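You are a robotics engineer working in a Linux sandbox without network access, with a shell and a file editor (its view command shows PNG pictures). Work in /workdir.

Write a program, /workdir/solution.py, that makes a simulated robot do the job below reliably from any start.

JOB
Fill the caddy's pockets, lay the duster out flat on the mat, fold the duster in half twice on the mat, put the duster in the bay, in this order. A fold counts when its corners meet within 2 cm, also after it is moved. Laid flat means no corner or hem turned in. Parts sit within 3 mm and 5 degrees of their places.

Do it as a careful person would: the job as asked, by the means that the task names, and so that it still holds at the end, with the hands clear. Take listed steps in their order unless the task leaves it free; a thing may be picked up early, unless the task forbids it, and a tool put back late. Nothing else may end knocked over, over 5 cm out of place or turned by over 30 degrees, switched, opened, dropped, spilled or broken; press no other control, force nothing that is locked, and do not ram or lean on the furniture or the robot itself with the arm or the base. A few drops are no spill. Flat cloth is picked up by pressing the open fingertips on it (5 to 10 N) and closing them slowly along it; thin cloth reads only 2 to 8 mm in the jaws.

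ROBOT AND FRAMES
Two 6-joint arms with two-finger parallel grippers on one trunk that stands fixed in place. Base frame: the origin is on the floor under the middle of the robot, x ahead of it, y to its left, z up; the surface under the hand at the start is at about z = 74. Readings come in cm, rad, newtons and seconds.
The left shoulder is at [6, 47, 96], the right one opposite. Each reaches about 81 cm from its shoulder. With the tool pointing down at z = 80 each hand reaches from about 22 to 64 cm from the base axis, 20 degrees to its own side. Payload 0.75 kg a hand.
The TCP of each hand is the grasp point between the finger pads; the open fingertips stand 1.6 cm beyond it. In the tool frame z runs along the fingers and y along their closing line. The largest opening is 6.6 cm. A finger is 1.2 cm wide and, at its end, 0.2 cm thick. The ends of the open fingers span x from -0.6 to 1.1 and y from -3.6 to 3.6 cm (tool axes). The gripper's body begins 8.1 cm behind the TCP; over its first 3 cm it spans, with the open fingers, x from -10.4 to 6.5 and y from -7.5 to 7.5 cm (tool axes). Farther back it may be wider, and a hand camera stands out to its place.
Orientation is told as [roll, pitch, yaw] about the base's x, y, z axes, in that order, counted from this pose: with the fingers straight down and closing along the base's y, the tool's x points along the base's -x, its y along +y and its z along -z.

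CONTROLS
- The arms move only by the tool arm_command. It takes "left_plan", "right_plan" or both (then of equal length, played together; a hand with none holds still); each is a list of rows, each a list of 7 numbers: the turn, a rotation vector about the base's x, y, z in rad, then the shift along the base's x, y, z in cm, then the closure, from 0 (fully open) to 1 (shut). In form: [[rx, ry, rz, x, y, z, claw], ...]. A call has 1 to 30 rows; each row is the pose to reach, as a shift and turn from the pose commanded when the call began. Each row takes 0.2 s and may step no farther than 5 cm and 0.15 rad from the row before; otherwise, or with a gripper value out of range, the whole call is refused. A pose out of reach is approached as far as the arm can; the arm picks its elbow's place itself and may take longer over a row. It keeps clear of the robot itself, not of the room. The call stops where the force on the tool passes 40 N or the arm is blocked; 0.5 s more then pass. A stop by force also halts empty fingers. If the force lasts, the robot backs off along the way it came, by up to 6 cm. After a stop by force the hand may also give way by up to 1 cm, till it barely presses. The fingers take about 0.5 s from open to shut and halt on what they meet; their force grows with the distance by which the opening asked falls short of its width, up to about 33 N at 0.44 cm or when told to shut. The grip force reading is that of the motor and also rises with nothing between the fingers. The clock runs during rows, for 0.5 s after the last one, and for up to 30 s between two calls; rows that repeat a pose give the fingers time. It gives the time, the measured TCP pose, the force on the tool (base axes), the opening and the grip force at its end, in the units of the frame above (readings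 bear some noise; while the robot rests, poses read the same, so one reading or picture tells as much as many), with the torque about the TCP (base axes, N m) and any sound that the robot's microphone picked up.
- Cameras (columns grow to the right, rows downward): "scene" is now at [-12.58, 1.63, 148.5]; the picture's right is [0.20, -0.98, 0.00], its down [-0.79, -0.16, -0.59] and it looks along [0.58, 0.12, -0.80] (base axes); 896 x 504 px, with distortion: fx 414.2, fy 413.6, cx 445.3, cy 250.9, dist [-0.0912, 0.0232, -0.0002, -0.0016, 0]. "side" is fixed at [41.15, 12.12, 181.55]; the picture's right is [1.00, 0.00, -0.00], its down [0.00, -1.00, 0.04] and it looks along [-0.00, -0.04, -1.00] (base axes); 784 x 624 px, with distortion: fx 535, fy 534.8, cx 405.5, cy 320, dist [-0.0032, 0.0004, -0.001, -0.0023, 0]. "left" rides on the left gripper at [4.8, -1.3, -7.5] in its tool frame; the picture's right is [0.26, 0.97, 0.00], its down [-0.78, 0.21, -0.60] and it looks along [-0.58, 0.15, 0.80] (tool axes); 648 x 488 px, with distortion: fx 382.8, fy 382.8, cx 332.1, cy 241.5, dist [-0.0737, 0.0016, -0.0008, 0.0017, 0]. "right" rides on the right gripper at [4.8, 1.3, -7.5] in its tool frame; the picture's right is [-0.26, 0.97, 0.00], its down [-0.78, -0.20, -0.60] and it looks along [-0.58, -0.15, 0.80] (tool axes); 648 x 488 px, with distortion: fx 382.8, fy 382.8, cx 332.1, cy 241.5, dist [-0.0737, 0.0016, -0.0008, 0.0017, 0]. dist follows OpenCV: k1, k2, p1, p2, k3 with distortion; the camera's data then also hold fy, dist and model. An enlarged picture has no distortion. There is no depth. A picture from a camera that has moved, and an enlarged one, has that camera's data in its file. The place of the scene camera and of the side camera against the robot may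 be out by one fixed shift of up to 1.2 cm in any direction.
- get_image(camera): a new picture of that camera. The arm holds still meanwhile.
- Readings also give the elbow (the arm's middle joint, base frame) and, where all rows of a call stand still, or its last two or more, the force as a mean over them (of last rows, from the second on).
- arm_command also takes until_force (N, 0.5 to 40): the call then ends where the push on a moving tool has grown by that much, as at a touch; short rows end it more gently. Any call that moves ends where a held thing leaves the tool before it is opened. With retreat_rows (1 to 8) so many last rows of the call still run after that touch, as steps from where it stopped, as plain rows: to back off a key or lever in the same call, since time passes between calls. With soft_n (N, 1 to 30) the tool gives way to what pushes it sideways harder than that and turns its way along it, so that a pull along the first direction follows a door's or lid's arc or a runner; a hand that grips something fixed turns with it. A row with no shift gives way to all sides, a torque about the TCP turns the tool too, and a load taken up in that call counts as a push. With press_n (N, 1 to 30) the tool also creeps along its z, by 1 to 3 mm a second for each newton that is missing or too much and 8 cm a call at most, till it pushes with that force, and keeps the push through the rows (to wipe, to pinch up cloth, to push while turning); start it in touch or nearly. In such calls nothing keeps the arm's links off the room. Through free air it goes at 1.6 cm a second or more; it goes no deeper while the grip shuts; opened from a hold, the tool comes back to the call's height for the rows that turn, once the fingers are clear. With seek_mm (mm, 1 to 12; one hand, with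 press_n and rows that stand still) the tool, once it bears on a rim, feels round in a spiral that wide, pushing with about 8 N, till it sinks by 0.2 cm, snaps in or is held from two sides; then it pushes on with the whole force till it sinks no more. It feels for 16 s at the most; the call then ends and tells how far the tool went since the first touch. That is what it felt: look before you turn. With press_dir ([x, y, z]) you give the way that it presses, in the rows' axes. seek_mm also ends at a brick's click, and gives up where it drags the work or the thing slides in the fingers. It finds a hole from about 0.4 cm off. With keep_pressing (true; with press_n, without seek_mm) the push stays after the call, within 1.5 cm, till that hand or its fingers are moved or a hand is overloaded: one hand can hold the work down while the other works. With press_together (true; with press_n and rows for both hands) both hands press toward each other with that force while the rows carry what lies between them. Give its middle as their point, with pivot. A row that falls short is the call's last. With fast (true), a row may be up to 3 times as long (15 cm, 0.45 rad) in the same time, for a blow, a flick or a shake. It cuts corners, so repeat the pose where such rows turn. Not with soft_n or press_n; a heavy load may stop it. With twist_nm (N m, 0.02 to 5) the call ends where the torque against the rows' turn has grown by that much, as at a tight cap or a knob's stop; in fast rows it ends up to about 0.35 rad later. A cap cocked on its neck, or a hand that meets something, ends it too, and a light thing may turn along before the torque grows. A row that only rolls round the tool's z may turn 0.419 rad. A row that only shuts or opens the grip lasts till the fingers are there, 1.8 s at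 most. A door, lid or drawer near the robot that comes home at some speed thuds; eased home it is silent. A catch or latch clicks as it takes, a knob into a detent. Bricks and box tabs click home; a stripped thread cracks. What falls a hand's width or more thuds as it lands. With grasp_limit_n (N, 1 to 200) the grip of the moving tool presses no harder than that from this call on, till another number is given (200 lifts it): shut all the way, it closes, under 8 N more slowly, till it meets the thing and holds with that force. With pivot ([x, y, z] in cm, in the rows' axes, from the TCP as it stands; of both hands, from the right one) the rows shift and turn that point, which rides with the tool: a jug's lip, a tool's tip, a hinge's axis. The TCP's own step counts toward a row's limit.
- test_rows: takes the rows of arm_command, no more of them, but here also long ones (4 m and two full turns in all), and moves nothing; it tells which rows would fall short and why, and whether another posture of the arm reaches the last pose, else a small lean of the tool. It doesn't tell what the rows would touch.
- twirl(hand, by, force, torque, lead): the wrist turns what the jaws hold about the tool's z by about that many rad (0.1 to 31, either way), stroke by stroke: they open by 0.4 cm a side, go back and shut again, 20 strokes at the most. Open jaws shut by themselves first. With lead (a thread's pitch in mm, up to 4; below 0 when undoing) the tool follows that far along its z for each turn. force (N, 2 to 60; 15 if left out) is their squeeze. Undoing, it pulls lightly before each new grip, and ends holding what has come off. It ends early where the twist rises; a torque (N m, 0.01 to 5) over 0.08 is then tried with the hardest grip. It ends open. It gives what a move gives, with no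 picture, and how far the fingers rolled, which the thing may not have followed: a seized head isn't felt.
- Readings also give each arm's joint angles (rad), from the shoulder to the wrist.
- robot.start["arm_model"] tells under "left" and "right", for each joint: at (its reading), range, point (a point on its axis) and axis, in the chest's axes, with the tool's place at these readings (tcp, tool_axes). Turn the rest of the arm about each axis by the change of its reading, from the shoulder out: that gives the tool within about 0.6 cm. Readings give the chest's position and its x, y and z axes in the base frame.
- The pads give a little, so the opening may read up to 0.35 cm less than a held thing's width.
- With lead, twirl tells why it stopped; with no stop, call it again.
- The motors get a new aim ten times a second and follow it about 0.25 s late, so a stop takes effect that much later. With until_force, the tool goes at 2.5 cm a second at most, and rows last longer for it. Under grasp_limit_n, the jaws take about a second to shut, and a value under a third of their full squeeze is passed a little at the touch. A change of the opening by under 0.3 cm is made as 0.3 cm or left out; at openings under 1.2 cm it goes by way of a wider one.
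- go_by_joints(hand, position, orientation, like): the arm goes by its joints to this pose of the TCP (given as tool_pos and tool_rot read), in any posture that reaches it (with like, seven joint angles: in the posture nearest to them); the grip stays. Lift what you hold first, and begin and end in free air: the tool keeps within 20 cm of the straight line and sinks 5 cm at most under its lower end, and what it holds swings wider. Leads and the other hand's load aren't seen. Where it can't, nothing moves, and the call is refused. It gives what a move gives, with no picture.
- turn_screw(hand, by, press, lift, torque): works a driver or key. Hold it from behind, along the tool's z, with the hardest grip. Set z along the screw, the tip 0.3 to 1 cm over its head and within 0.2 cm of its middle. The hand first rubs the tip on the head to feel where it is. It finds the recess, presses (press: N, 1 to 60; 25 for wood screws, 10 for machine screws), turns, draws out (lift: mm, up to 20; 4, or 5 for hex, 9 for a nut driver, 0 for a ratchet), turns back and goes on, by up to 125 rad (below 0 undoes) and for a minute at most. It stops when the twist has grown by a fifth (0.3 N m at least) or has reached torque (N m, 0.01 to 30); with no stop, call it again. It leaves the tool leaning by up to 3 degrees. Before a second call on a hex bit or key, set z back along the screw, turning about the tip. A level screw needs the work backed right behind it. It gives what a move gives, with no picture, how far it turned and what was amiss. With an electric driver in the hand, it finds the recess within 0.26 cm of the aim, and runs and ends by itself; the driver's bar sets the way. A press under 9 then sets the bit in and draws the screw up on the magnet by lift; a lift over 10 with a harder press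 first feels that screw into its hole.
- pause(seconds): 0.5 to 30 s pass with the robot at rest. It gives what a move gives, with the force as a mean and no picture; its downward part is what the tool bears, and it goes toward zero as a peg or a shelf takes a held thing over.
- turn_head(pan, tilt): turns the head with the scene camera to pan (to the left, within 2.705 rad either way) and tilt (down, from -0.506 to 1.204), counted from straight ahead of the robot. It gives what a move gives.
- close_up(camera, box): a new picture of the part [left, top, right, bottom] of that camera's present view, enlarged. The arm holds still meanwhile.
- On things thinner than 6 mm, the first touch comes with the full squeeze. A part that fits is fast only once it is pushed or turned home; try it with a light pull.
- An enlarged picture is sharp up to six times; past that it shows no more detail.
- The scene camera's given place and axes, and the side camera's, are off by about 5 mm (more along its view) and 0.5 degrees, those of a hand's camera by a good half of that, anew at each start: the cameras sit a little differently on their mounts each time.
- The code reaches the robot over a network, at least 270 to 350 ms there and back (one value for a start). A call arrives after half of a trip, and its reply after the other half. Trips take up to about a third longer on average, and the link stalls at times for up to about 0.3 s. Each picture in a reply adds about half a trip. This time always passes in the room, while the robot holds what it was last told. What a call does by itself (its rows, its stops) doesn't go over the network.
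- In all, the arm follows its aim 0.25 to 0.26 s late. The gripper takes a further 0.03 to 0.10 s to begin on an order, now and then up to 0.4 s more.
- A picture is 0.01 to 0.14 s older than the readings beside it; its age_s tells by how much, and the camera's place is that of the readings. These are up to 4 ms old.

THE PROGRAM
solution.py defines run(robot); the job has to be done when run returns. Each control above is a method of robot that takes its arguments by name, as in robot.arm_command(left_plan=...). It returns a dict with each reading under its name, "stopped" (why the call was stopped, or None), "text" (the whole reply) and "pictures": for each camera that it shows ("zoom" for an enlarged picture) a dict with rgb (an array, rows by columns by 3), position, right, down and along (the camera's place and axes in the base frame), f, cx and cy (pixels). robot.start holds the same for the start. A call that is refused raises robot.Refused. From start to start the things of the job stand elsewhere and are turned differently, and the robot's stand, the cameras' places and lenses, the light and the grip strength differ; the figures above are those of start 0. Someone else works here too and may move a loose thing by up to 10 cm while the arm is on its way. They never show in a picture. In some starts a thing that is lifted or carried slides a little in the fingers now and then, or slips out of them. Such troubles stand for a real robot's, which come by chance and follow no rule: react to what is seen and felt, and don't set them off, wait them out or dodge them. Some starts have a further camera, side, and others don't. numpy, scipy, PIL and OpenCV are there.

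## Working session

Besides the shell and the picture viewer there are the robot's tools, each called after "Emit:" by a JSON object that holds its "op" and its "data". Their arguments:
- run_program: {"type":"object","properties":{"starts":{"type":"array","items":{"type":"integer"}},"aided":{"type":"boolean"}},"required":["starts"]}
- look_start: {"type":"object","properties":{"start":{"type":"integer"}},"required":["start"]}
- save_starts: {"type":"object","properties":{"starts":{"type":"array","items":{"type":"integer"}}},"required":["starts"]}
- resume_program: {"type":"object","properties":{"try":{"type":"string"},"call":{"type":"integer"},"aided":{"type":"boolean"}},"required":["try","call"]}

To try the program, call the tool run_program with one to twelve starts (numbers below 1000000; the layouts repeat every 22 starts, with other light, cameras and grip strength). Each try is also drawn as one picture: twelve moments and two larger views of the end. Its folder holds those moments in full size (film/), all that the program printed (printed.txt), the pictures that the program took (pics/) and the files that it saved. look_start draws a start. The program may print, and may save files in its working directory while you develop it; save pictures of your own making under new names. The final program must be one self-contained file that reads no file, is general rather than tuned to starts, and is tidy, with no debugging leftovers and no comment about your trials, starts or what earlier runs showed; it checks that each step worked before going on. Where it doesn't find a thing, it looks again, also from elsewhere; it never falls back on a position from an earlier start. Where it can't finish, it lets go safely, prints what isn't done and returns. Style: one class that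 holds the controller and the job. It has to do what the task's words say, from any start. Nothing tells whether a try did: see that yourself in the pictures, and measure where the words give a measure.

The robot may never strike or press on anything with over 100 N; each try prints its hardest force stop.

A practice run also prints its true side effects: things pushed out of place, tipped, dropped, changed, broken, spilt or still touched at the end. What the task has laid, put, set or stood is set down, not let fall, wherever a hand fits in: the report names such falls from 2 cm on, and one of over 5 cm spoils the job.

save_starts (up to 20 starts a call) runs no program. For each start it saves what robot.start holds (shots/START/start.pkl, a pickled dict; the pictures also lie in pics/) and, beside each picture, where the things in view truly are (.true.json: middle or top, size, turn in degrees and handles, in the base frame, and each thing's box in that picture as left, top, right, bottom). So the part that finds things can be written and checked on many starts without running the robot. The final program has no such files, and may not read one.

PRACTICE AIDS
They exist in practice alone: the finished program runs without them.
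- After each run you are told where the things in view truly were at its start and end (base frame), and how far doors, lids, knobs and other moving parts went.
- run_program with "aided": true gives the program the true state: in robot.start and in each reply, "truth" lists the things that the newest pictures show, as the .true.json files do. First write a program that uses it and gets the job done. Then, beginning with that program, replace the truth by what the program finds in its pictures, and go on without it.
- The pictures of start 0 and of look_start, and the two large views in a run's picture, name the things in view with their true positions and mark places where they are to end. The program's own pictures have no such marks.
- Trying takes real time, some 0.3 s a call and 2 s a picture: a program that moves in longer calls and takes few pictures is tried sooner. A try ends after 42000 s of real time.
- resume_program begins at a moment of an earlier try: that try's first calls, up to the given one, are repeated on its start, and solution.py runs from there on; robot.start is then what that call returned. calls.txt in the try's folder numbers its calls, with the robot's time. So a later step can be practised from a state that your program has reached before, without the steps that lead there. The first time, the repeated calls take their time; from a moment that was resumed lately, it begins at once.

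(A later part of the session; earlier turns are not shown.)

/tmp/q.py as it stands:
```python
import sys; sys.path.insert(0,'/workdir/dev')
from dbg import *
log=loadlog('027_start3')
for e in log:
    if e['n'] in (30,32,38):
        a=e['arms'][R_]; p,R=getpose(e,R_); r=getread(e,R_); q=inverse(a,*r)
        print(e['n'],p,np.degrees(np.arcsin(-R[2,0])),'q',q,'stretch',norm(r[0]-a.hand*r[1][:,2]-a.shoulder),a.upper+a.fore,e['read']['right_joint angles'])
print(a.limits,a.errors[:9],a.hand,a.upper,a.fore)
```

```bash
cd /workdir; for q in 2 3 4 5; do echo "=== q$q"; cut -c1-240 dev/q$q.py; done; for r in 057 058 059 060; do echo == $r; grep -v "  at \| up \|LOOK" runs/${r}_start9/log.txt | cut -c1-170 | tail -22; done
```

```text
=== q2
from q1 import *
class Q2(Q):
    def own(s,tag,h):
        s.tag='probe own '+tag; s.grab(h,[130,110,530,410]); s.err4(tag); s.tag=None
    def clasp(s,hand,spot,inward,bite=3.6,gap=4.5,roll=.05,press=.6,floor=0.,look=True):
        yaw=heading(-across(inward)); flip=abs(wrap(yaw-heading(spot-s.arms[hand].shoulder[:2])))>np.pi/2
        pose=s.stance(hand,at_height(spot+(bite-gap/2)*inward,floor+.15),wrap(yaw+np.pi*flip),roll=-roll if flip else roll,gap=gap)
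        if pose is None: s.note('no clasp pose'); return None
        s.come_down({hand:pose},gap,5.); s.correct({hand:pose},press); s.note('  pressed',s.tip(hand),s.state[hand+'_wrist_force'])
        s.gather({hand:level(gap/2*inward)}); s.take_up([hand])
        if look: s.own('clasped',hand)
        return pose
    def arc(s,hand,a,b,points,axes,speed=10):
        s.lay_down({hand:[(a+p*(b-a),h,axes,unit(b-a)) for p,h in points]},speed)
HIGH=((.12,5.),(.3,9.5),(.5,11.)),((.72,9.),(.92,4.),(1.,1.3))
LOW=((.15,3.5),(.5,5.)),((.85,4.),(1.,1.3))
def main(j):
    sh=strip_state(j); h=R_; u=toward(sh.yaw); v=across(u); deep=11.
    j.clasp(h,sh.corners[2]+deep*u,v); axes=tool_axes(sh.yaw)
    j.lay_down({h:[(j.tip(h)[:2]-[0,7.],1.5,axes)]},8); j.pic('dragged',j.corners().mean(0)[:2]-4*u)
    C=j.corners(); a=j.tip(h)[:2]; b=a+v*((C[j.far[0]][:2]-a)@v-2.5); m=(a+b)/2
    for name,(up,down) in(('high',HIGH),('low',LOW)):
        j.arc(h,a,b,up,axes); j.pic(name+' mid',m,10.); j.arc(h,a,b,down,axes); j.pic(name,m+5*v)
        if name=='high': j.arc(h,a,b,((.72,9.),(.5,11.),(.25,8.),(.05,3.),(0,1.5)),axes); j.pic('back',m)
    j.let_go([h],3*v); j.pic('free',m+7*v)
=== q3
from q2 import *
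def flip_path(L,top,n=(.08,.25,.5,.75,.92)):
    return [(p,max(top*np.sqrt(1-(2*p-1)**2),1.3)) for p in n]+[(1.,1.3)]
def main(j):
    sh=strip_state(j); h=R_; u=toward(sh.yaw); v=across(u); deep=7.6; bite=2.4
    j.note('strip',sh.corners)
    j.clasp(h,sh.corners[2]+deep*u,v,bite=bite,gap=3.5); axes=tool_axes(sh.yaw)
    j.lay_down({h:[(j.tip(h)[:2]-[0,7.],1.5,axes)]},10); j.pic('dragged',j.corners().mean(0)[:2]-4*u)
    C=j.corners(); a=j.tip(h)[:2]; b=a+v*((C[j.far[0]][:2]-a)@v-1.8); m=(a+b)/2
    P=flip_path(0,11.5); j.arc(h,a,b,P[:3],axes,12); j.pic('mid',m,10.); j.arc(h,a,b,P[3:5],axes,12); j.pic('near',m+5*v,4.); j.arc(h,a,b,P[5:],axes); j.pic('down',m+5*v)
    j.own('down',h)
    j.let_go([h],3*v); j.pic('free',m+7*v); j.save('pk.pkl')
    p=j.see_shape(); j.note('packet',p.corners,p.sides); h=L; u=toward(p.yaw); v=across(u)
    j.clasp(h,p.corners[:2].mean(0)+1.5*u,-v,bite=3.0,gap=4.5); j.pic('clasp4',m+7*v)
    a=j.tip(h)[:2]; axes=j.goal(h)[1]
    j.lay_down({h:[(a+[0,4],4.,axes),(a+[0,9],6.5,axes)]},10); j.pic('up',a+[0,3],6.)
    j.lay_down({h:[(a+[0,15],4.,axes),(a+[0,18],1.3,axes)]},10); j.let_go([h],2.5*v); j.pic('moved',a+[0,12])
=== q4
from q2 import *
class Q4(Q2):
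    def rolled(s,hand,spot,height,yaw,roll):
        for r in sorted(np.arange(-1.05,1.06,.05),key=lambda r:abs(r-roll)):
            pose=tip_pose(at_height(spot,height),tool_axes(yaw,0.,r))
            if reaches(s.arms[hand],*pose) and s.is_clear(*pose,1.5): return pose
    def lead(s,hand,yaw,points,speed=12):
        for spot,height,roll in points:
            place,axes=s.rolled(hand,spot,height,yaw,roll)
            s.travel({hand:[(place+(s.goal(hand)[0]-s.pose(hand)[0])*UP,axes)]},speed=speed)
        s.note('  led',s.tip(hand),s.pose(hand)[1][:,2],'FL',s.corners()[s.far[0]])
    def left_end(s,centre,yaw):
        s.tag='leftend'; d=find_duster(s.scene(box(centre,14,0.)),square(centre,[12,10],yaw)); s.err4('leftend'); s.tag=None
        s.note('  left end',d.shape.corners[:2],d.shape.sides); return d.shape
    def slip_out(s,hand,gap=1.6,run=4.):
        place,axes=s.goal(hand); way=unit(level(-axes[:,2]))
        s.travel({hand:[(None,None,gap),(),(place+run*way+1.*UP,),(place+1.5*run*way+7*UP,)]},speed=9); s.park(hand)
    def flip(s,h,sh,left_y,bite=2.4,deep=7.4,top=11.5,low=2.3,roll=1.0,short=2.2):
        u=toward(sh.yaw); v=across(u); s.note('strip',sh.corners,'FL',s.corners()[s.far[0]])
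        s.clasp(h,sh.corners[3]-deep*u,v,bite=bite,gap=3.5,look=False); s.pic('clasped',sh.centre-7*v)
        d=max(sh.corners[0][1]-left_y,0); a=s.tip(h)[:2]-d*v
        s.lead(h,sh.yaw,[(a+.7*d*v,2.,0.),(a,2.,-.5)])
        e=s.left_end(sh.centre+(7-d)*v,sh.yaw); b=e.corners[0]-deep*u-short*v; m=(a+b)/2
        P=[(a+p*(b-a),top*np.sqrt(1-(2*p-1)**2),-r*roll) for p,r in((.08,.5),(.25,.5),(.5,.6),(.75,.85),(.92,1.))]
        s.lead(h,sh.yaw,P); s.pic('near',m+5*v,4.); s.lead(h,sh.yaw,[(b,low,-roll)],9); s.pic('down',m+5*v); s.own('down',h)
        s.slip_out(h); s.pic('free',m+7*v)
def main(j):
    sh=strip_state(j); j.flip(R_,sh,-9.6); j.save('pk.pkl')
    p=j.see_shape(); j.note('packet',p.corners,p.sides)
    if j.scoop2(R_,p): j.bay2(p); j.pic('bay',j.bay_centre())
=== q5
from q4 import *
class Q5(Q4):
    def clasp2(s,hand,spot,yaw,bite=2.9,gap=3.8,press=.25,lag=.55):
        v=across(toward(yaw)); pose=s.stance(hand,at_height(spot+(bite-gap/2)*v,.15),yaw,roll=.05,gap=gap)
        s.come_down({hand:pose},gap,5.); s.correct({hand:pose},press); s.note('  pressed',s.tip(hand),s.state[hand+'_wrist_force'])
        s.travel({hand:[(s.goal(hand)[0]+level(lag*v),)]},speed=4)
        s.gather({hand:level(gap/2*v)}); s.note('  shut',s.tip(hand),s.state[hand+'_wrist_force']); s.take_up([hand])
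    def rel(s,h):
        C=s.corners(); s.note('   rel tip: lower',C[s.near[1]]-s.tip(h),'upper',C[s.far[1]]-s.tip(h))
    def flip2(s,h,sh,left_y,deep=7.4,top=11.3,low=2.3,roll=1.0,short=4.):
        u=toward(sh.yaw); v=across(u)
        s.clasp2(h,sh.corners[3]-deep*u,sh.yaw); s.pic('clasped',sh.centre-7*v); s.rel(h)
        d=max(sh.corners[0][1]-left_y,0); a=s.tip(h)[:2]-d*v
        s.lead(h,sh.yaw,[(a+.7*d*v,1.5,0.),(a,1.5,0.)])
        e=s.left_end(sh.centre+(7-d)*v,sh.yaw); s.rel(h); b=e.corners[0]-deep*u-short*v; m=(a+b)/2
        P=[(a+p*(b-a),top*np.sqrt(1-(2*p-1)**2),-r*roll) for p,r in((.08,0.),(.25,.1),(.5,.3),(.75,.7),(.92,1.))]
        s.lead(h,sh.yaw,P[:3]); s.pic('mid',m,10.); s.rel(h); s.lead(h,sh.yaw,P[3:]+[(b,low,-roll)],10); s.pic('down',m+5*v); s.rel(h)
        s.slip_out(h); s.pic('free',m+7*v)
    def slide(s,h,spot,by,force=3,tag=''):
        C0=s.corners(); pose=s.stance(h,at_height(spot,.6),heading(spot-s.arms[h].shoulder[:2]),gap=0.)
        s.travel({h:[(np.r_[s.goal(h)[0][:2],max(s.goal(h)[0][2],pose[0][2]+5)],),(pose[0]+5*UP,pose[1],0.),(pose[0]+1.*UP,)]},rest=1); s.correct({h:pose},-.4)
        t0=s.tip(h); g=s.goal(h)[0]
        s.travel({h:[(g,)]*4+[(g+level(by)*k,) for k in np.linspace(.2,1,5)]+[(g+level(by),)]},press_n=force,press_dir=[0,0,-1])
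        t1=s.tip(h); F=s.state[h+'_wrist_force']; s.aim[h]=s.reading(h); s.shift(h,5*UP,speed=12)
        s.pic('slid '+tag,C0.mean(0)[:2]-[5,5]); D=s.corners()-C0
        s.note('  SLIDE',tag,by,'tip',t1-t0,t1[2]-74,F,'\n      L1',D[s.near[0]],'L2',D[s.far[0]],'L3',D[s.far[1]],'L4',D[s.near[1]])
def main(j):
    sh=strip_state(j); h=R_; j.flip2(h,sh,-5.5)
    for k in range(3):
        C=j.corners()[:,:2]; top=C[j.near[1]]; err=(C[j.near[0]]+C[j.far[0]])/2-top
        if norm(err)<1.: err=np.array([0,1.5])
        j.slide(h,top-[2.2,2.2],err+.4*unit(err),force=(3,3,6)[k],tag=str(k))
    j.park(h); j.pic('end',j.corners().mean(0)[:2]-[7,7])
== 057
[5|p1|t515|r24]   pressed [ 40.13 -17.02  73.99] [-3.2, -3.3, 7.5]
[9|p2|t526|r126] ERR clasped max 27.3 top 4.9 | inL [-0.7 -0.1 -0.1] | inR [ -3.39 -27.09   1.6 ] | outR [ -2.99 -26.19   4.7 ]
[11|p3|t529|r155] ERR dragged max 27.7 top 6.0 | inL [-0.7  0.1 -0.1] | inR [ -4.19 -27.19   2.8 ] | outR [ -3.89 -26.09   5.8 ]
[15|p4|t533|r198] ERR high mid max 22.1 top 15.8 | inL [-0.8  0.1 -0.1] | inR [ -3.76 -16.29  12.8 ] | outR [ -3.45 -15.29  15.6 ]
[19|p5|t538|r247] ERR high max 6.6 top 5.6 | inL [-0.8  0.  -0.1] | inR [-3.32 -5.29  2.1 ] | outR [-2.51 -3.69  4.8 ]
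[25|p6|t547|r336] ERR back max 27.7 top 5.6 | inL [-0.7  0.2  0. ] | inR [ -4.19 -27.19   2.7 ] | outR [ -3.49 -25.49   5.5 ]
[28|p7|t550|r362] ERR low mid max 17.7 top 7.8 | inL [-0.7  0.2  0. ] | inR [ -4.06 -16.59   4.6 ] | outR [ -2.65 -15.29   7.5 ]
[31|p8|t554|r379] ERR low max 6.3 top 5.1 | inL [-0.7  0.1  0. ] | inR [-3.52 -4.89  1.9 ] | outR [-2.01 -3.39  4.7 ]
[34|p9|t561|r396] ERR free max 5.4 top 4.1 | inL [-0.7  0.1  0. ] | inR [-2.51 -3.29  3.5 ] | outR [-0.7  1.   1.8]
== 058
[1|p1|t506|r2] strip [[ 45.61  10.97]
 [ 30.58  11.77]
 [ 28.91 -17.97]
 [ 43.92 -18.36]]
[5|p1|t515|r17]   pressed [ 36.82 -17.41  73.95] [-2.4, -2.0, 6.9]
[8|p2|t519|r37] ERR clasped max 29.1 top 3.9 | inL [-0.7 -0.3 -0.1] | inR [ -2.2  -28.89   2.9 ] | outR [ -1.9  -28.49   3.7 ]
[10|p3|t521|r47] ERR dragged max 28.9 top 4.6 | inL [-0.8 -0.2 -0.1] | inR [ -3.3  -28.49   3.6 ] | outR [ -2.9  -27.99   4.4 ]
[14|p4|t526|r66] ERR mid max 22.1 top 14.0 | inL [-0.8 -0.2 -0.1] | inR [ -3.56 -16.99  13.6 ] | outR [ -3.26 -16.89  13.8 ]
[17|p5|t529|r82] ERR near max 10.9 top 9.2 | inL [-0.8 -0.2 -0.1] | inR [-2.62 -5.69  8.9 ] | outR [-1.92 -4.59  9.  ]
[19|p6|t531|r91] ERR down max 5.5 top 5.1 | inL [-0.7 -0.2 -0.1] | inR [-2.71 -3.79  3.  ] | outR [-1.81 -1.59  4.4 ]
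[20|p7|t531|r95] ERR down max 5.5 top 5.1 | inL [-0.7 -0.2 -0.1] | inR [-2.71 -3.79  3.  ] | outR [-1.8  -1.39  4.4 ]
[23|p8|t543|r139] ERR free max 4.5 top 3.9 | inL [-0.8 -0.2 -0.2] | inR [-3.39  2.91  0.3 ] | outR [-1.19  3.5   0.3 ]
[24|p9|t543|r140] packet [[ 45.4    5.98]
 [ 31.46   6.3 ]
 [ 29.08  -9.03]
 [ 45.18 -10.39]] [13.95 15.52 16.15 16.37]
[28|p9|t552|r164]   pressed [40.02  5.2  74.22] [-3.4, 4.6, 11.2]
[31|p10|t556|r192] ERR clasped max 5.0 top 4.1 | inL [-0.7 -0.3 -0.1] | inR [-4.2  -0.69  2.4 ] | outR [-1.99  3.21  0.1 ]
[32|p11|t556|r195] ERR clasp4 max 5.0 top 4.1 | inL [-0.7 -0.3 -0.1] | inR [-4.2  -0.69  2.4 ] | outR [-1.99  3.21  0.1 ]
[40|p13|t569|r234] ERR moved max 14.6 top 5.1 | inL [-0.8 -0.5 -0.1] | inR [-2.45 14.01  0.5 ] | outR [3.91 3.99 0.5 ]
== 059
[11|p3|t523|r61]   left end [[ 40.67  -9.82]
 [ 26.38 -11.06]] [14.34 15.81 15.17 17.91]
[16|p3|t530|r98]   led [ 32.97 -14.18  80.18] [-0.03 -0.79 -0.61] FL [ 40.76 -11.01  74.1 ]
[17|p4|t530|r100] ERR near max 7.3 top 9.2 | inL [-0.8  0.5  0. ] | inR [-1.5  -0.39  6.2 ] | outR [-2.6   0.81  6.8 ]
[18|p4|t532|r107]   led [ 32.98 -12.17  76.58] [-0.03 -0.7  -0.71] FL [ 40.76 -10.91  74.1 ]
[19|p5|t532|r109] ERR down max 5.6 top 5.1 | inL [-0.8  0.4  0. ] | inR [-2.09  2.01  1.8 ] | outR [-3.29  3.41  2.9 ]
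[20|p6|t532|r112] ERR down max 5.6 top 5.1 | inL [-0.8  0.4  0. ] | inR [-2.09  2.01  1.8 ] | outR [-3.29  3.41  2.9 ]
[23|p7|t544|r154] ERR free max 6.5 top 3.3 | inL [-0.8  0.5  0. ] | inR [-1.49  2.21  0.1 ] | outR [-3.98  5.11  0.5 ]
[24|p8|t544|r156] packet [[ 39.31  -5.17]
 [ 27.2   -9.2 ]
 [ 25.34 -24.49]
 [ 42.42 -23.87]] [12.76 15.41 17.1  18.96]
[29|p9|t553|r178] ERR open max 6.6 top 3.2 | inL [-0.8  0.5  0. ] | inR [-1.39  2.2   0.  ] | outR [-3.98  5.21  0.5 ]
[29|p9|t553|r178]      tip [ 33.18 -22.78  74.1 ] o 4.54 top corner-tip [ 7.58 11.88  0.  ]
[31|p10|t556|r195] ERR shut max 6.6 top 3.4 | inL [-0.7  0.6  0. ] | inR [-0.69  2.2   0.1 ] | outR [-3.48  5.61  0.5 ]
[31|p10|t556|r195]      tip [ 33.89 -20.65  74.09] o 0.5 top corner-tip [8.17 9.24 0.01]
[34|p11|t561|r220] ERR dragged max 6.6 top 7.6 | inL [-1.   0.7  0. ] | inR [-0.79  1.7   0.  ] | outR [-4.28  5.01  0.5 ]
[34|p11|t561|r220]      tip [ 43.86 -32.6   79.7 ] o 0.29 top corner-tip [ 6.06  9.26 -5.6 ]
[38|p11|t568|r268]   laid right [ 44.18 -57.13  75.9 ] [-0.    0.57 -0.83] 0.29
[39|p12|t568|r271] ERR downbay max 5.5 top 3.7 | inL [-0.9  1.4 -0.1] | inR [-0.7  1.1  0.5] | outR [-3.49  3.91  1.8 ]
[39|p12|t568|r271]      tip [ 44.18 -57.13  75.9 ] o 0.29 top corner-tip [ 6.65 10.99 -1.3 ]
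[42|p13|t574|r290] ERR bay max 5.5 top 3.3 | inL [-0.9  1.3 -0.1] | inR [-0.7  1.2  0.3] | outR [-3.49  3.81  1.8 ]
== 060
[11|p2|t524|r54]   led [ 35.2  -31.74  75.9 ] [-0.01 -0.02 -1.  ] FL [40.68 -5.31 74.1 ]
[12|p3|t524|r57] ERR leftend max 28.1 top 5.4 | inL [-0.8  0.3  0. ] | inR [  0.71 -26.9    4.7 ] | outR [ -0.19 -27.3    5.3 ]
[12|p3|t524|r57]   left end [[40.71 -4.8 ]
 [26.39 -6.12]] [14.38 16.61 15.22 18.81]
[12|p3|t524|r57]    rel tip: lower [ 6.19 -0.47  2.9 ] upper [ 5.28 -0.87  3.5 ]
[15|p3|t529|r78]   led [ 33.98 -20.42  86.  ] [-0.02 -0.31 -0.95] FL [40.78 -5.71 74.1 ]
[16|p4|t529|r81] ERR mid max 17.5 top 15.1 | inL [-0.8  0.4  0. ] | inR [ -2.24 -10.09  12.3 ] | outR [-2.13 -9.99 14.  ]
[16|p4|t529|r81]    rel tip: lower [4.56 4.63 0.4 ] upper [4.66 4.72 2.1 ]
[19|p4|t534|r102]   led [32.79 -8.99 76.12] [-0.03 -0.59 -0.81] FL [40.78 -5.71 74.1 ]
[20|p5|t534|r105] ERR down max 5.1 top 4.8 | inL [-0.8  0.4  0. ] | inR [-2.8   0.21  1.4 ] | outR [-4.29  2.01  1.9 ]
[20|p5|t534|r105]    rel tip: lower [ 5.19  3.49 -0.62] upper [ 3.69  5.3  -0.12]
[23|p6|t546|r133] ERR free max 5.5 top 5.1 | inL [-0.8  0.4  0. ] | inR [-2.7   0.31  0.6 ] | outR [-4.69  2.42  1.6 ]
[28|p7|t556|r158] ERR slid 0 max 5.5 top 4.5 | inL [-0.7  0.4  0. ] | inR [-2.1   0.41  0.7 ] | outR [-4.29  3.01  1.6 ]
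[28|p7|t556|r158]   SLIDE 0 [ 2.7  -0.13] tip [ 2.41  0.4  -0.59] 0.2512872746381447 [-4.2, -5.5, 5.0] 
      L1 [ 2.6  -0.71  0.  ] L2 [ 2.5  -0.71  0.  ] L3 [ 2.9  -0.11  0.  ] L4 [ 3.1  -0.61  0.1 ]
[33|p8|t564|r180] ERR slid 1 max 5.5 top 4.5 | inL [-0.7  0.5  0. ] | inR [-2.    0.51  0.7 ] | outR [-4.19  3.31  1.5 ]
[33|p8|t564|r180]   SLIDE 1 [ 2.15 -0.25] tip [ 1.5   0.14 -0.72] 0.3042929698141137 [-4.6, -4.8, 4.1] 
      L1 [ 1.6  -0.61  0.  ] L2 [ 1.6  -0.71  0.  ] L3 [ 1.7  -0.41 -0.1 ] L4 [ 1.7  -0.61  0.  ]
[38|p9|t572|r198] ERR slid 2 max 5.5 top 4.5 | inL [-0.8  0.5  0. ] | inR [-2.    0.61  0.7 ] | outR [-3.99  3.51  1.5 ]
[38|p9|t572|r198]   SLIDE 2 [ 2.04 -0.32] tip [ 1.29  0.29 -0.94] 0.30312310229331274 [-5.1, -3.1, 6.7] 
      L1 [ 1.3 -0.8  0. ] L2 [ 1.4 -0.8  0. ] L3 [ 1.6  -0.61  0.  ] L4 [ 1.4 -0.7  0. ]
[40|p10|t576|r202] ERR end max 5.5 top 4.5 | inL [-0.8  0.5  0. ] | inR [-2.    0.61  0.7 ] | outR [-3.99  3.51  1.5 ]
```

```bash
cd /workdir; grep -n "def fold_across" -B45 -A45 dev/job_052.py | cut -c1-170; grep -n "def scoop" -A50 dev/job_052.py | cut -c1-170
```

```text
1737-            duster = self.see_duster()
1738-            if duster is None:
1739-                return None
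1740-            poses = self.first_fold_pinches(duster.shape)
1741-            if poses:
1742-                return poses
1743-            passes.append((self.open_further(duster, passes), duster.area))
1744-        return None
1745-
1746-    def has_time(self):
1747-        return self.state["t"] < TIME_LIMIT
1748-
1749-    # ------------------------------------------------------------ folding
1750-
1751-    def is_on_mat(self, shape):
1752-        return bool(np.abs((shape.corners - self.mat.centre) @ about_z(self.mat.yaw)[:2, :2]).max() < MAT_HALF + 0.5)
1753-
1754-    def first_fold_pinches(self, shape):
1755-        """Pinches at both ends of the flat duster's middle line, or None if it doesn't lie right."""
1756-        if not (has_shape(shape, CLOTH, CLOTH, 1.15) and self.is_on_mat(shape) and abs(shape.yaw) < 0.35):
1757-            return None
1758-        ends = {LEFT: shape.corners[:2].mean(0), RIGHT: shape.corners[2:].mean(0)}
1759-        line = heading(ends[LEFT] - ends[RIGHT])
1760-        poses = {hand: self.stance(hand, at_height(ends[hand] - 2.2 * SIDE[hand] * toward(line), 0.3),
1761-                                   line - np.pi * (hand == LEFT), 0.3) for hand in SIDE}
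1762-        return poses if all(poses.values()) else None
1763-
1764-    def fold_lengthwise(self, poses):
1765-        """Hang the duster from its middle line and lay it down with the crease toward the robot."""
1766-        if not self.pinch(poses):
1767-            self.put_back(*SIDE)
1768-            return
1769-        hold, end = Bag(facing=True), np.array([max(self.mat.centre[0] - 14, 34.0), self.work_centre()[1]])
1770-        self.hang_between(hold, end + [19, 0], 15.5, speed=10, rest=3)
1771-        self.lay_down(self.apart(hold, [(end + [back, 0], height)
1772-                                        for back, height in ((14, 11.5), (8, 9.5), (1.5, 4.5), (0, 3.2), (0, 1.0))]), 10)
1773-        self.let_go(SIDE, np.array([-3.5, 0]))
1774-        self.laid = [end + [0, side * hold.width / 2] for side in (1, -1)]
1775-
1776-    def lead_packet(self, hand, end, yaw, points, speed=10):
1777-        """Lead the packet by its crease toward an end, through points (distance before it, height, roll)."""
1778-        left = across(toward(yaw))
1779-        self.lay_down({hand: [(end + back * left, height, tool_axes(yaw, 0.0, roll), -SIDE[hand] * left)
1780-                              for back, height, roll in points]}, speed)
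1781-
1782:    def fold_across(self, strip, roll=0.6):
1783-        """Fold the strip in half toward the caddy.
1784-
1785-        A pinch takes only the upper layer, except at the crease. So a ridge is raised there first;
1786-        it runs across both layers, and the fingers then close on it at the strip's middle.
1787-        """
1788-        hand, middle = LEFT if strip.centre[1] > 3 else RIGHT, strip.corners.mean(0)
1789-        crease = strip.corners[1:3].mean(0) + 1.2 * toward(strip.yaw)
1790-        crease = self.stance(hand, at_height(crease, 0.3), strip.yaw, gap=6.5)
1791-        ridge = self.stance(hand, at_height(middle, 0.45), strip.yaw)
1792-        if not (crease and ridge and self.pinch({hand: crease}, 6.5, middle)):
1793-            self.park(hand)
1794-            return
1795-        self.travel({hand: [(crease[0] + 4 * UP,), (crease[0] + 0.5 * UP,), (None, None, 2.0), (crease[0] + 6 * UP,)]}, speed=7)
1796-        self.straddle(hand, ridge, 4.5)
1797-        if self.opening(hand) < 0.32:
1798-            self.put_back(hand)
1799-            return
1800-        end = np.maximum(self.mat.centre - [9.5, 7], [37, 6 if hand == LEFT else -30])
1801-        self.carry({hand: [(middle, 11.0, ridge[1]), (end + [0, 22], 16.0, tool_axes(0.0), (0, -SIDE[hand]))]}, speed=10, rest=3)
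1802-        self.lead_packet(hand, end, 0.0, ((19, 12.5, 0.3 * roll), (7, 8.5, 0.7 * roll), (1.5, 3.4, roll), (0, 1.2, roll)))
1803-        self.let_go([hand], np.array([0, -3.5]))
1804-        self.laid = [end + [side * CLOTH / 4, 0] for side in (1, -1)]
1805-
1806-    def see_shape(self):
1807-        duster = self.see_duster()
1808-        return duster and duster.shape
1809-
1810-    def fold_twice(self):
1811-        """Lay the duster flat and fold it, beginning anew where a fold goes wrong. The packet's shape, or None."""
1812-        for poses in iter(self.lay_flat, None):
1813-            self.fold_lengthwise(poses)
1814-            shape = self.see_shape()
1815-            for _ in range(3):
1816-                if not (shape and is_strip(shape) and self.is_on_mat(shape)):
1817-                    break
1818-                self.fold_across(shape)
1819-                shape = self.see_shape()
1820-                if shape and is_packet(shape) and self.is_on_mat(shape):
1821-                    return shape
1822-        return None
1823-
1824-    # ------------------------------------------------------------ stowing
1825-
1826-    def bay_centre(self):
1827-        return placed(self.caddy, [BAY_MIDDLE, 0, 0])[:2]
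1829:    def scoop(self, hand, packet, floor=0.0, along=0.0):
1830-        """Grip all layers of the packet at its last crease: one finger slides under it as the two close."""
1831-        inward = across(toward(packet.yaw))
1832-        spot = packet.corners[2:].mean(0) + 1.45 * inward + (along - 0.4) * toward(packet.yaw)
1833-        pose = self.stance(hand, at_height(spot, floor + 0.25), packet.yaw, roll=0.11)
1834-        if pose is None:
1835-            return False
1836-        self.come_down({hand: pose}, 4.5)
1837-        self.correct({hand: pose}, 0.5)
1838-        self.gather({hand: level(2.25 * inward)})
1839-        self.take_up([hand])
1840-        if self.opening(hand) < 0.32:
1841-            self.put_back(hand)
1842-            return False
1843-        return True
1844-
1845-    def lay_in_bay(self, packet, height=7.0, roll=0.6, along=0.0):
1846-        """Lead the packet low over the bench, so that its layers keep together, and into the bay."""
1847-        yaw, start = heading(self.caddy[1][:, 0]), self.tip(RIGHT)[:2]
1848-        end = self.bay_centre() - 4.3 * across(toward(yaw)) + (along - 0.4) * toward(yaw)
1849-        self.carry({RIGHT: [(start + [0.2 * (end[0] - start[0]), -3], 4.0, tool_axes(packet.yaw, 0.0, roll / 2), (0, 1)),
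1850-                            ([end[0], max(start[1] - 14, end[1] + 25)], height - 1, tool_axes(yaw, 0.0, roll), (0, 1))]}, speed=10)
1851-        self.lead_packet(RIGHT, end, yaw, ((20, height, roll), (height + 1, height, roll), (2.5, 4.6, roll), (0, 1.7, roll)), 9)
1852-        self.let_go([RIGHT], -2.0 * across(toward(yaw)))
1853-
1854-    def see_in_bay(self):
1855-        """The duster in the bay as the hand's camera shows it, or None."""
1856-        bay, yaw = self.bay_centre(), heading(self.caddy[1][:, 0])
1857-        self.move(RIGHT, *self.viewpoint(RIGHT, bay), FULL_GAP, speed=22, rest=3)
1858-        duster = find_duster(self.glance(RIGHT), square(bay + toward(yaw), BAY_HALF + 2, yaw), FLOOR + 0.4)
1859-        self.park(RIGHT)
1860-        return duster
1861-
1862-    def is_stowed(self):
1863-        """Whether the folded duster lies within the bay."""
1864-        duster = self.see_in_bay()
1865-        if duster is None:
1866-            return False
1867-        over = np.abs((duster.outline - self.bay_centre()) @ self.caddy[1][:2, :2]) - BAY_HALF
1868-        return over.max() < 0.5 and is_packet(duster.shape)
1869-
1870-    def stow(self, shape):
1871-        """Put the packet in the bay, taking it up again while it stays folded. True once it lies there."""
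1872-        for _ in range(4):
1873-            if self.locate_caddy() and self.scoop(RIGHT, shape):
1874-                self.lay_in_bay(shape)
1875-                if self.is_stowed():
1876-                    return True
1877-            shape = self.see_shape()
1878-            if not (shape and is_packet(shape)):
1879-                break
```

```bash
cd /workdir; for s in 0 8 16 10 9; do awk '/FOLD2 0.6/{f=1} f{print} /ERR fold2|still strip/{if(f){f=0; print "--"}}' runs/052_start$s/log.txt | cut -c1-150 | head -16; done; python3 dev/sel.py 5 '052_start0:^pk$' '052_start8:^pk$' '052_start16:^pk$' '052_start10:^pk$' '052_start1:^pk$' '052_start5:^pk$' '052_start3:^pk$'
```

```text
[465|p60|t1073|r4187] FOLD2 0.6
[468|p60|t1081|r4207]   at l e=[-0.1   0.09 -0.08] lean=-1 F=0.5
[470|p60|t1088|r4265]   up l [34.92 15.87 75.52] o=0.42 g=33.1
[474|p60|t1096|r4286]   at l e=[ 0.23 -0.09  0.17] lean=-1 F=1.8
[476|p60|t1101|r4310]   up l [40.81 15.73 76.  ] o=0.37 g=33.6
[481|p60|t1112|r4369]   laid left [41.57 11.84 75.35] [ 0.    0.52 -0.86] 0.37
[484|p61|t1118|r4385] LOOK 0.26 at [-10.2   -2.13] [14.15 15.27 15.65 14.34] 3 [0.82 0.21 1.15 0.25] 0.98 0.14 true 0.27 top 2.7 [1.7, 0.5, 0.8, 2.1, 
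[485|p62|t1118|r4387] LOOK 0.26 at [-10.2   -2.13] [14.14 15.27 15.65 14.33] 3 [0.82 0.2  1.15 0.25] 0.98 0.14 true 0.27 top 2.7 [1.7, 0.5, 0.8, 2.1, 
[486|p63|t1118|r4389] ERR fold2 max 2.1 top 2.7 | inL [-0.01 -0.5  -0.1 ] | inR [-0.4   0.21 -0.2 ] | outR [ 1.08 -1.32 -0.2 ]
--
[373|p50|t867|r3194] FOLD2 0.6
[376|p50|t875|r3212]   at l e=[-0.07  0.01 -0.02] lean=-1 F=2.3
[377|p50|t880|r3244]    STOPPED stopped in row 13 (left hand): the held thing left the tool; the commanded pose is now the measured one
[379|p50|t883|r3272]   up l [32.92  6.71 75.93] o=0.38 g=32.8
[383|p50|t891|r3304]   at l e=[ 0.17 -0.3   0.19] lean=-1 F=1.6
[386|p50|t902|r3376]   up l [38.64  6.8  75.73] o=0.34 g=32.8
[391|p50|t914|r3455]   laid left [37.02  6.1  75.34] [-0.    0.44 -0.9 ] 0.34
[394|p51|t921|r3472] LOOK 0.26 at [-9.14  1.5 ] [14.17 15.18 15.8  14.84] -3 [0.05 0.49 0.98 0.1 ] 0.78 0.08 true 0.26 top 2.4 [1.7, 0.7, 0.9, 1.7, 1.
[395|p52|t921|r3474] LOOK 0.26 at [-9.14  1.5 ] [14.18 15.17 15.79 14.85] -3 [0.06 0.5  0.98 0.1 ] 0.79 0.08 true 0.26 top 2.4 [1.7, 0.7, 0.9, 1.7, 1.
[396|p53|t921|r3476] ERR fold2 max 1.7 top 2.4 | inL [ 0.2  0.1 -0.9] | inR [-0.5   0.29 -0.9 ] | outR [ 0.71 -0.89 -1.2 ]
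--
[401|p58|t929|r3383] FOLD2 0.6
[404|p58|t937|r3401]   at r e=[-0.06 -0.22 -0.05] lean=-1 F=2.1
[405|p58|t942|r3433]    STOPPED stopped in row 13 (right hand): the held thing left the tool; the commanded pose is now the measured one
[407|p58|t945|r3454]   up r [32.97 -3.76 75.79] o=0.29 g=32.8
[411|p58|t952|r3478]   at r e=[-0.04  0.02 -0.06] lean=-1 F=2.1
[413|p58|t957|r3505]   up r [38.33 -4.13 75.1 ] o=0.32 g=33.6
[418|p58|t968|r3567]   laid right [ 37.29 -12.42  76.43] [ 0.01  0.58 -0.82] 0.29
[421|p59|t975|r3584] LOOK 0.27 at [-3.29 -3.44] [15.71 14.08 15.57 15.32] 0 [0.45 0.67 0.65 0.18] 0.46 0.08 true 0.26 top 2.5 [1.3, 1.2, 1.3, 0.2, 1.3
[422|p60|t975|r3586] LOOK 0.27 at [-3.29 -3.44] [15.71 14.08 15.57 15.32] 0 [0.45 0.65 0.66 0.17] 0.46 0.08 true 0.26 top 2.5 [1.3, 1.2, 1.3, 0.2, 1.3
[423|p61|t975|r3587] ERR fold2 max 1.4 top 2.5 | inL [-0.1  0.2 -0.1] | inR [-1.2   0.08 -0.8 ] | outR [-0.29 -0.61 -1.1 ]
--
[304|p45|t683|r2204] FOLD2 0.6
[307|p45|t691|r2222]   at r e=[-0.02  0.04  0.04] lean=-1 F=2.1
[311|p45|t712|r2354]   up r [32.42 -9.74 75.29] o=0.34 g=26.0
[315|p45|t720|r2381]   at r e=[ 0.03 -0.02  0.05] lean=-1 F=1.9
[318|p45|t732|r2484]   up r [38.15 -9.04 75.91] o=0.32 g=25.9
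[323|p45|t743|r2570]   laid right [ 37.2  -18.25  75.48] [ 0.    0.57 -0.82] 0.32
[326|p46|t749|r2589] LOOK 0.28 at [-8.43 -1.69] [15.88 14.87 15.34 16.33] 6 [1.03 1.34 0.68 0.33] 1.13 0.13 true 0.27 top 2.8 [1.5, 1.6, 0.9, 2.1, 1.2
[327|p47|t749|r2592] LOOK 0.28 at [-8.42 -1.69] [15.88 14.87 15.34 16.33] 6 [1.03 1.34 0.68 0.33] 1.13 0.13 true 0.27 top 2.8 [1.5, 1.6, 0.9, 2.1, 1.2
[328|p48|t749|r2594] ERR fold2 max 2.4 top 2.8 | inL [-1.9  0.6 -0.5] | inR [-1.1  0.1 -0.5] | outR [-0.5 -1.4 -0.4]
--
[383|p53|t821|r2953] FOLD2 0.6
[386|p53|t829|r2975]   at r e=[0.22 0.07 0.21] lean=-1 F=2.0
[388|p53|t836|r3028]   up r [31.82 -3.98 74.93] o=0.21 g=31.5
[392|p53|t844|r3057]   at r e=[0.04 0.41 0.34] lean=-1 F=1.3
[394|p53|t848|r3092]   up r [37.46 -3.73 75.53] o=0.36 g=22.0
[399|p53|t858|r3168]   laid right [ 36.72 -12.66  76.3 ] [ 0.01  0.56 -0.83] 0.36
[402|p54|t864|r3186] LOOK 0.25 at [-3.43 -1.09] [14.42 15.03 13.98 15.34] 1 [0.85 0.18 0.56 0.3 ] 0.69 0.05 true 0.26 top 3.8 [2.3, 0.2, 0.5, 2.5, 2.2
[403|p55|t864|r3188] LOOK 0.25 at [-3.42 -1.08] [14.43 15.02 13.95 15.35] 2 [0.87 0.15 0.57 0.27] 0.72 0.05 true 0.26 top 3.8 [2.3, 0.2, 0.5, 2.5, 2.2
[404|p56|t864|r3190] ERR fold2 max 2.5 top 3.8 | inL [-1.9   0.81 -1.4 ] | inR [-1.6   0.41 -1.5 ] | outR [-1.6   0.21 -1.6 ]
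--
[774|p92|t1671|r7064] FOLD2 0.6
[777|p92|t1680|r7080]   at r e=[0.03 0.15 0.28] lean=-1 F=2.2
[780|p92|t1692|r7169]   up r [33.02 -3.91 75.03] o=0.25 g=31.6
[784|p92|t1700|r7200]   at r e=[-0.08 -0.    0.14] lean=-1 F=1.1
[786|p92|t1709|r7273]   up r [38.6  -4.14 75.55] o=0.29 g=31.6
[786|p92|t1709|r7273]   down r [38.6  -4.14 75.55] o=0.29
```

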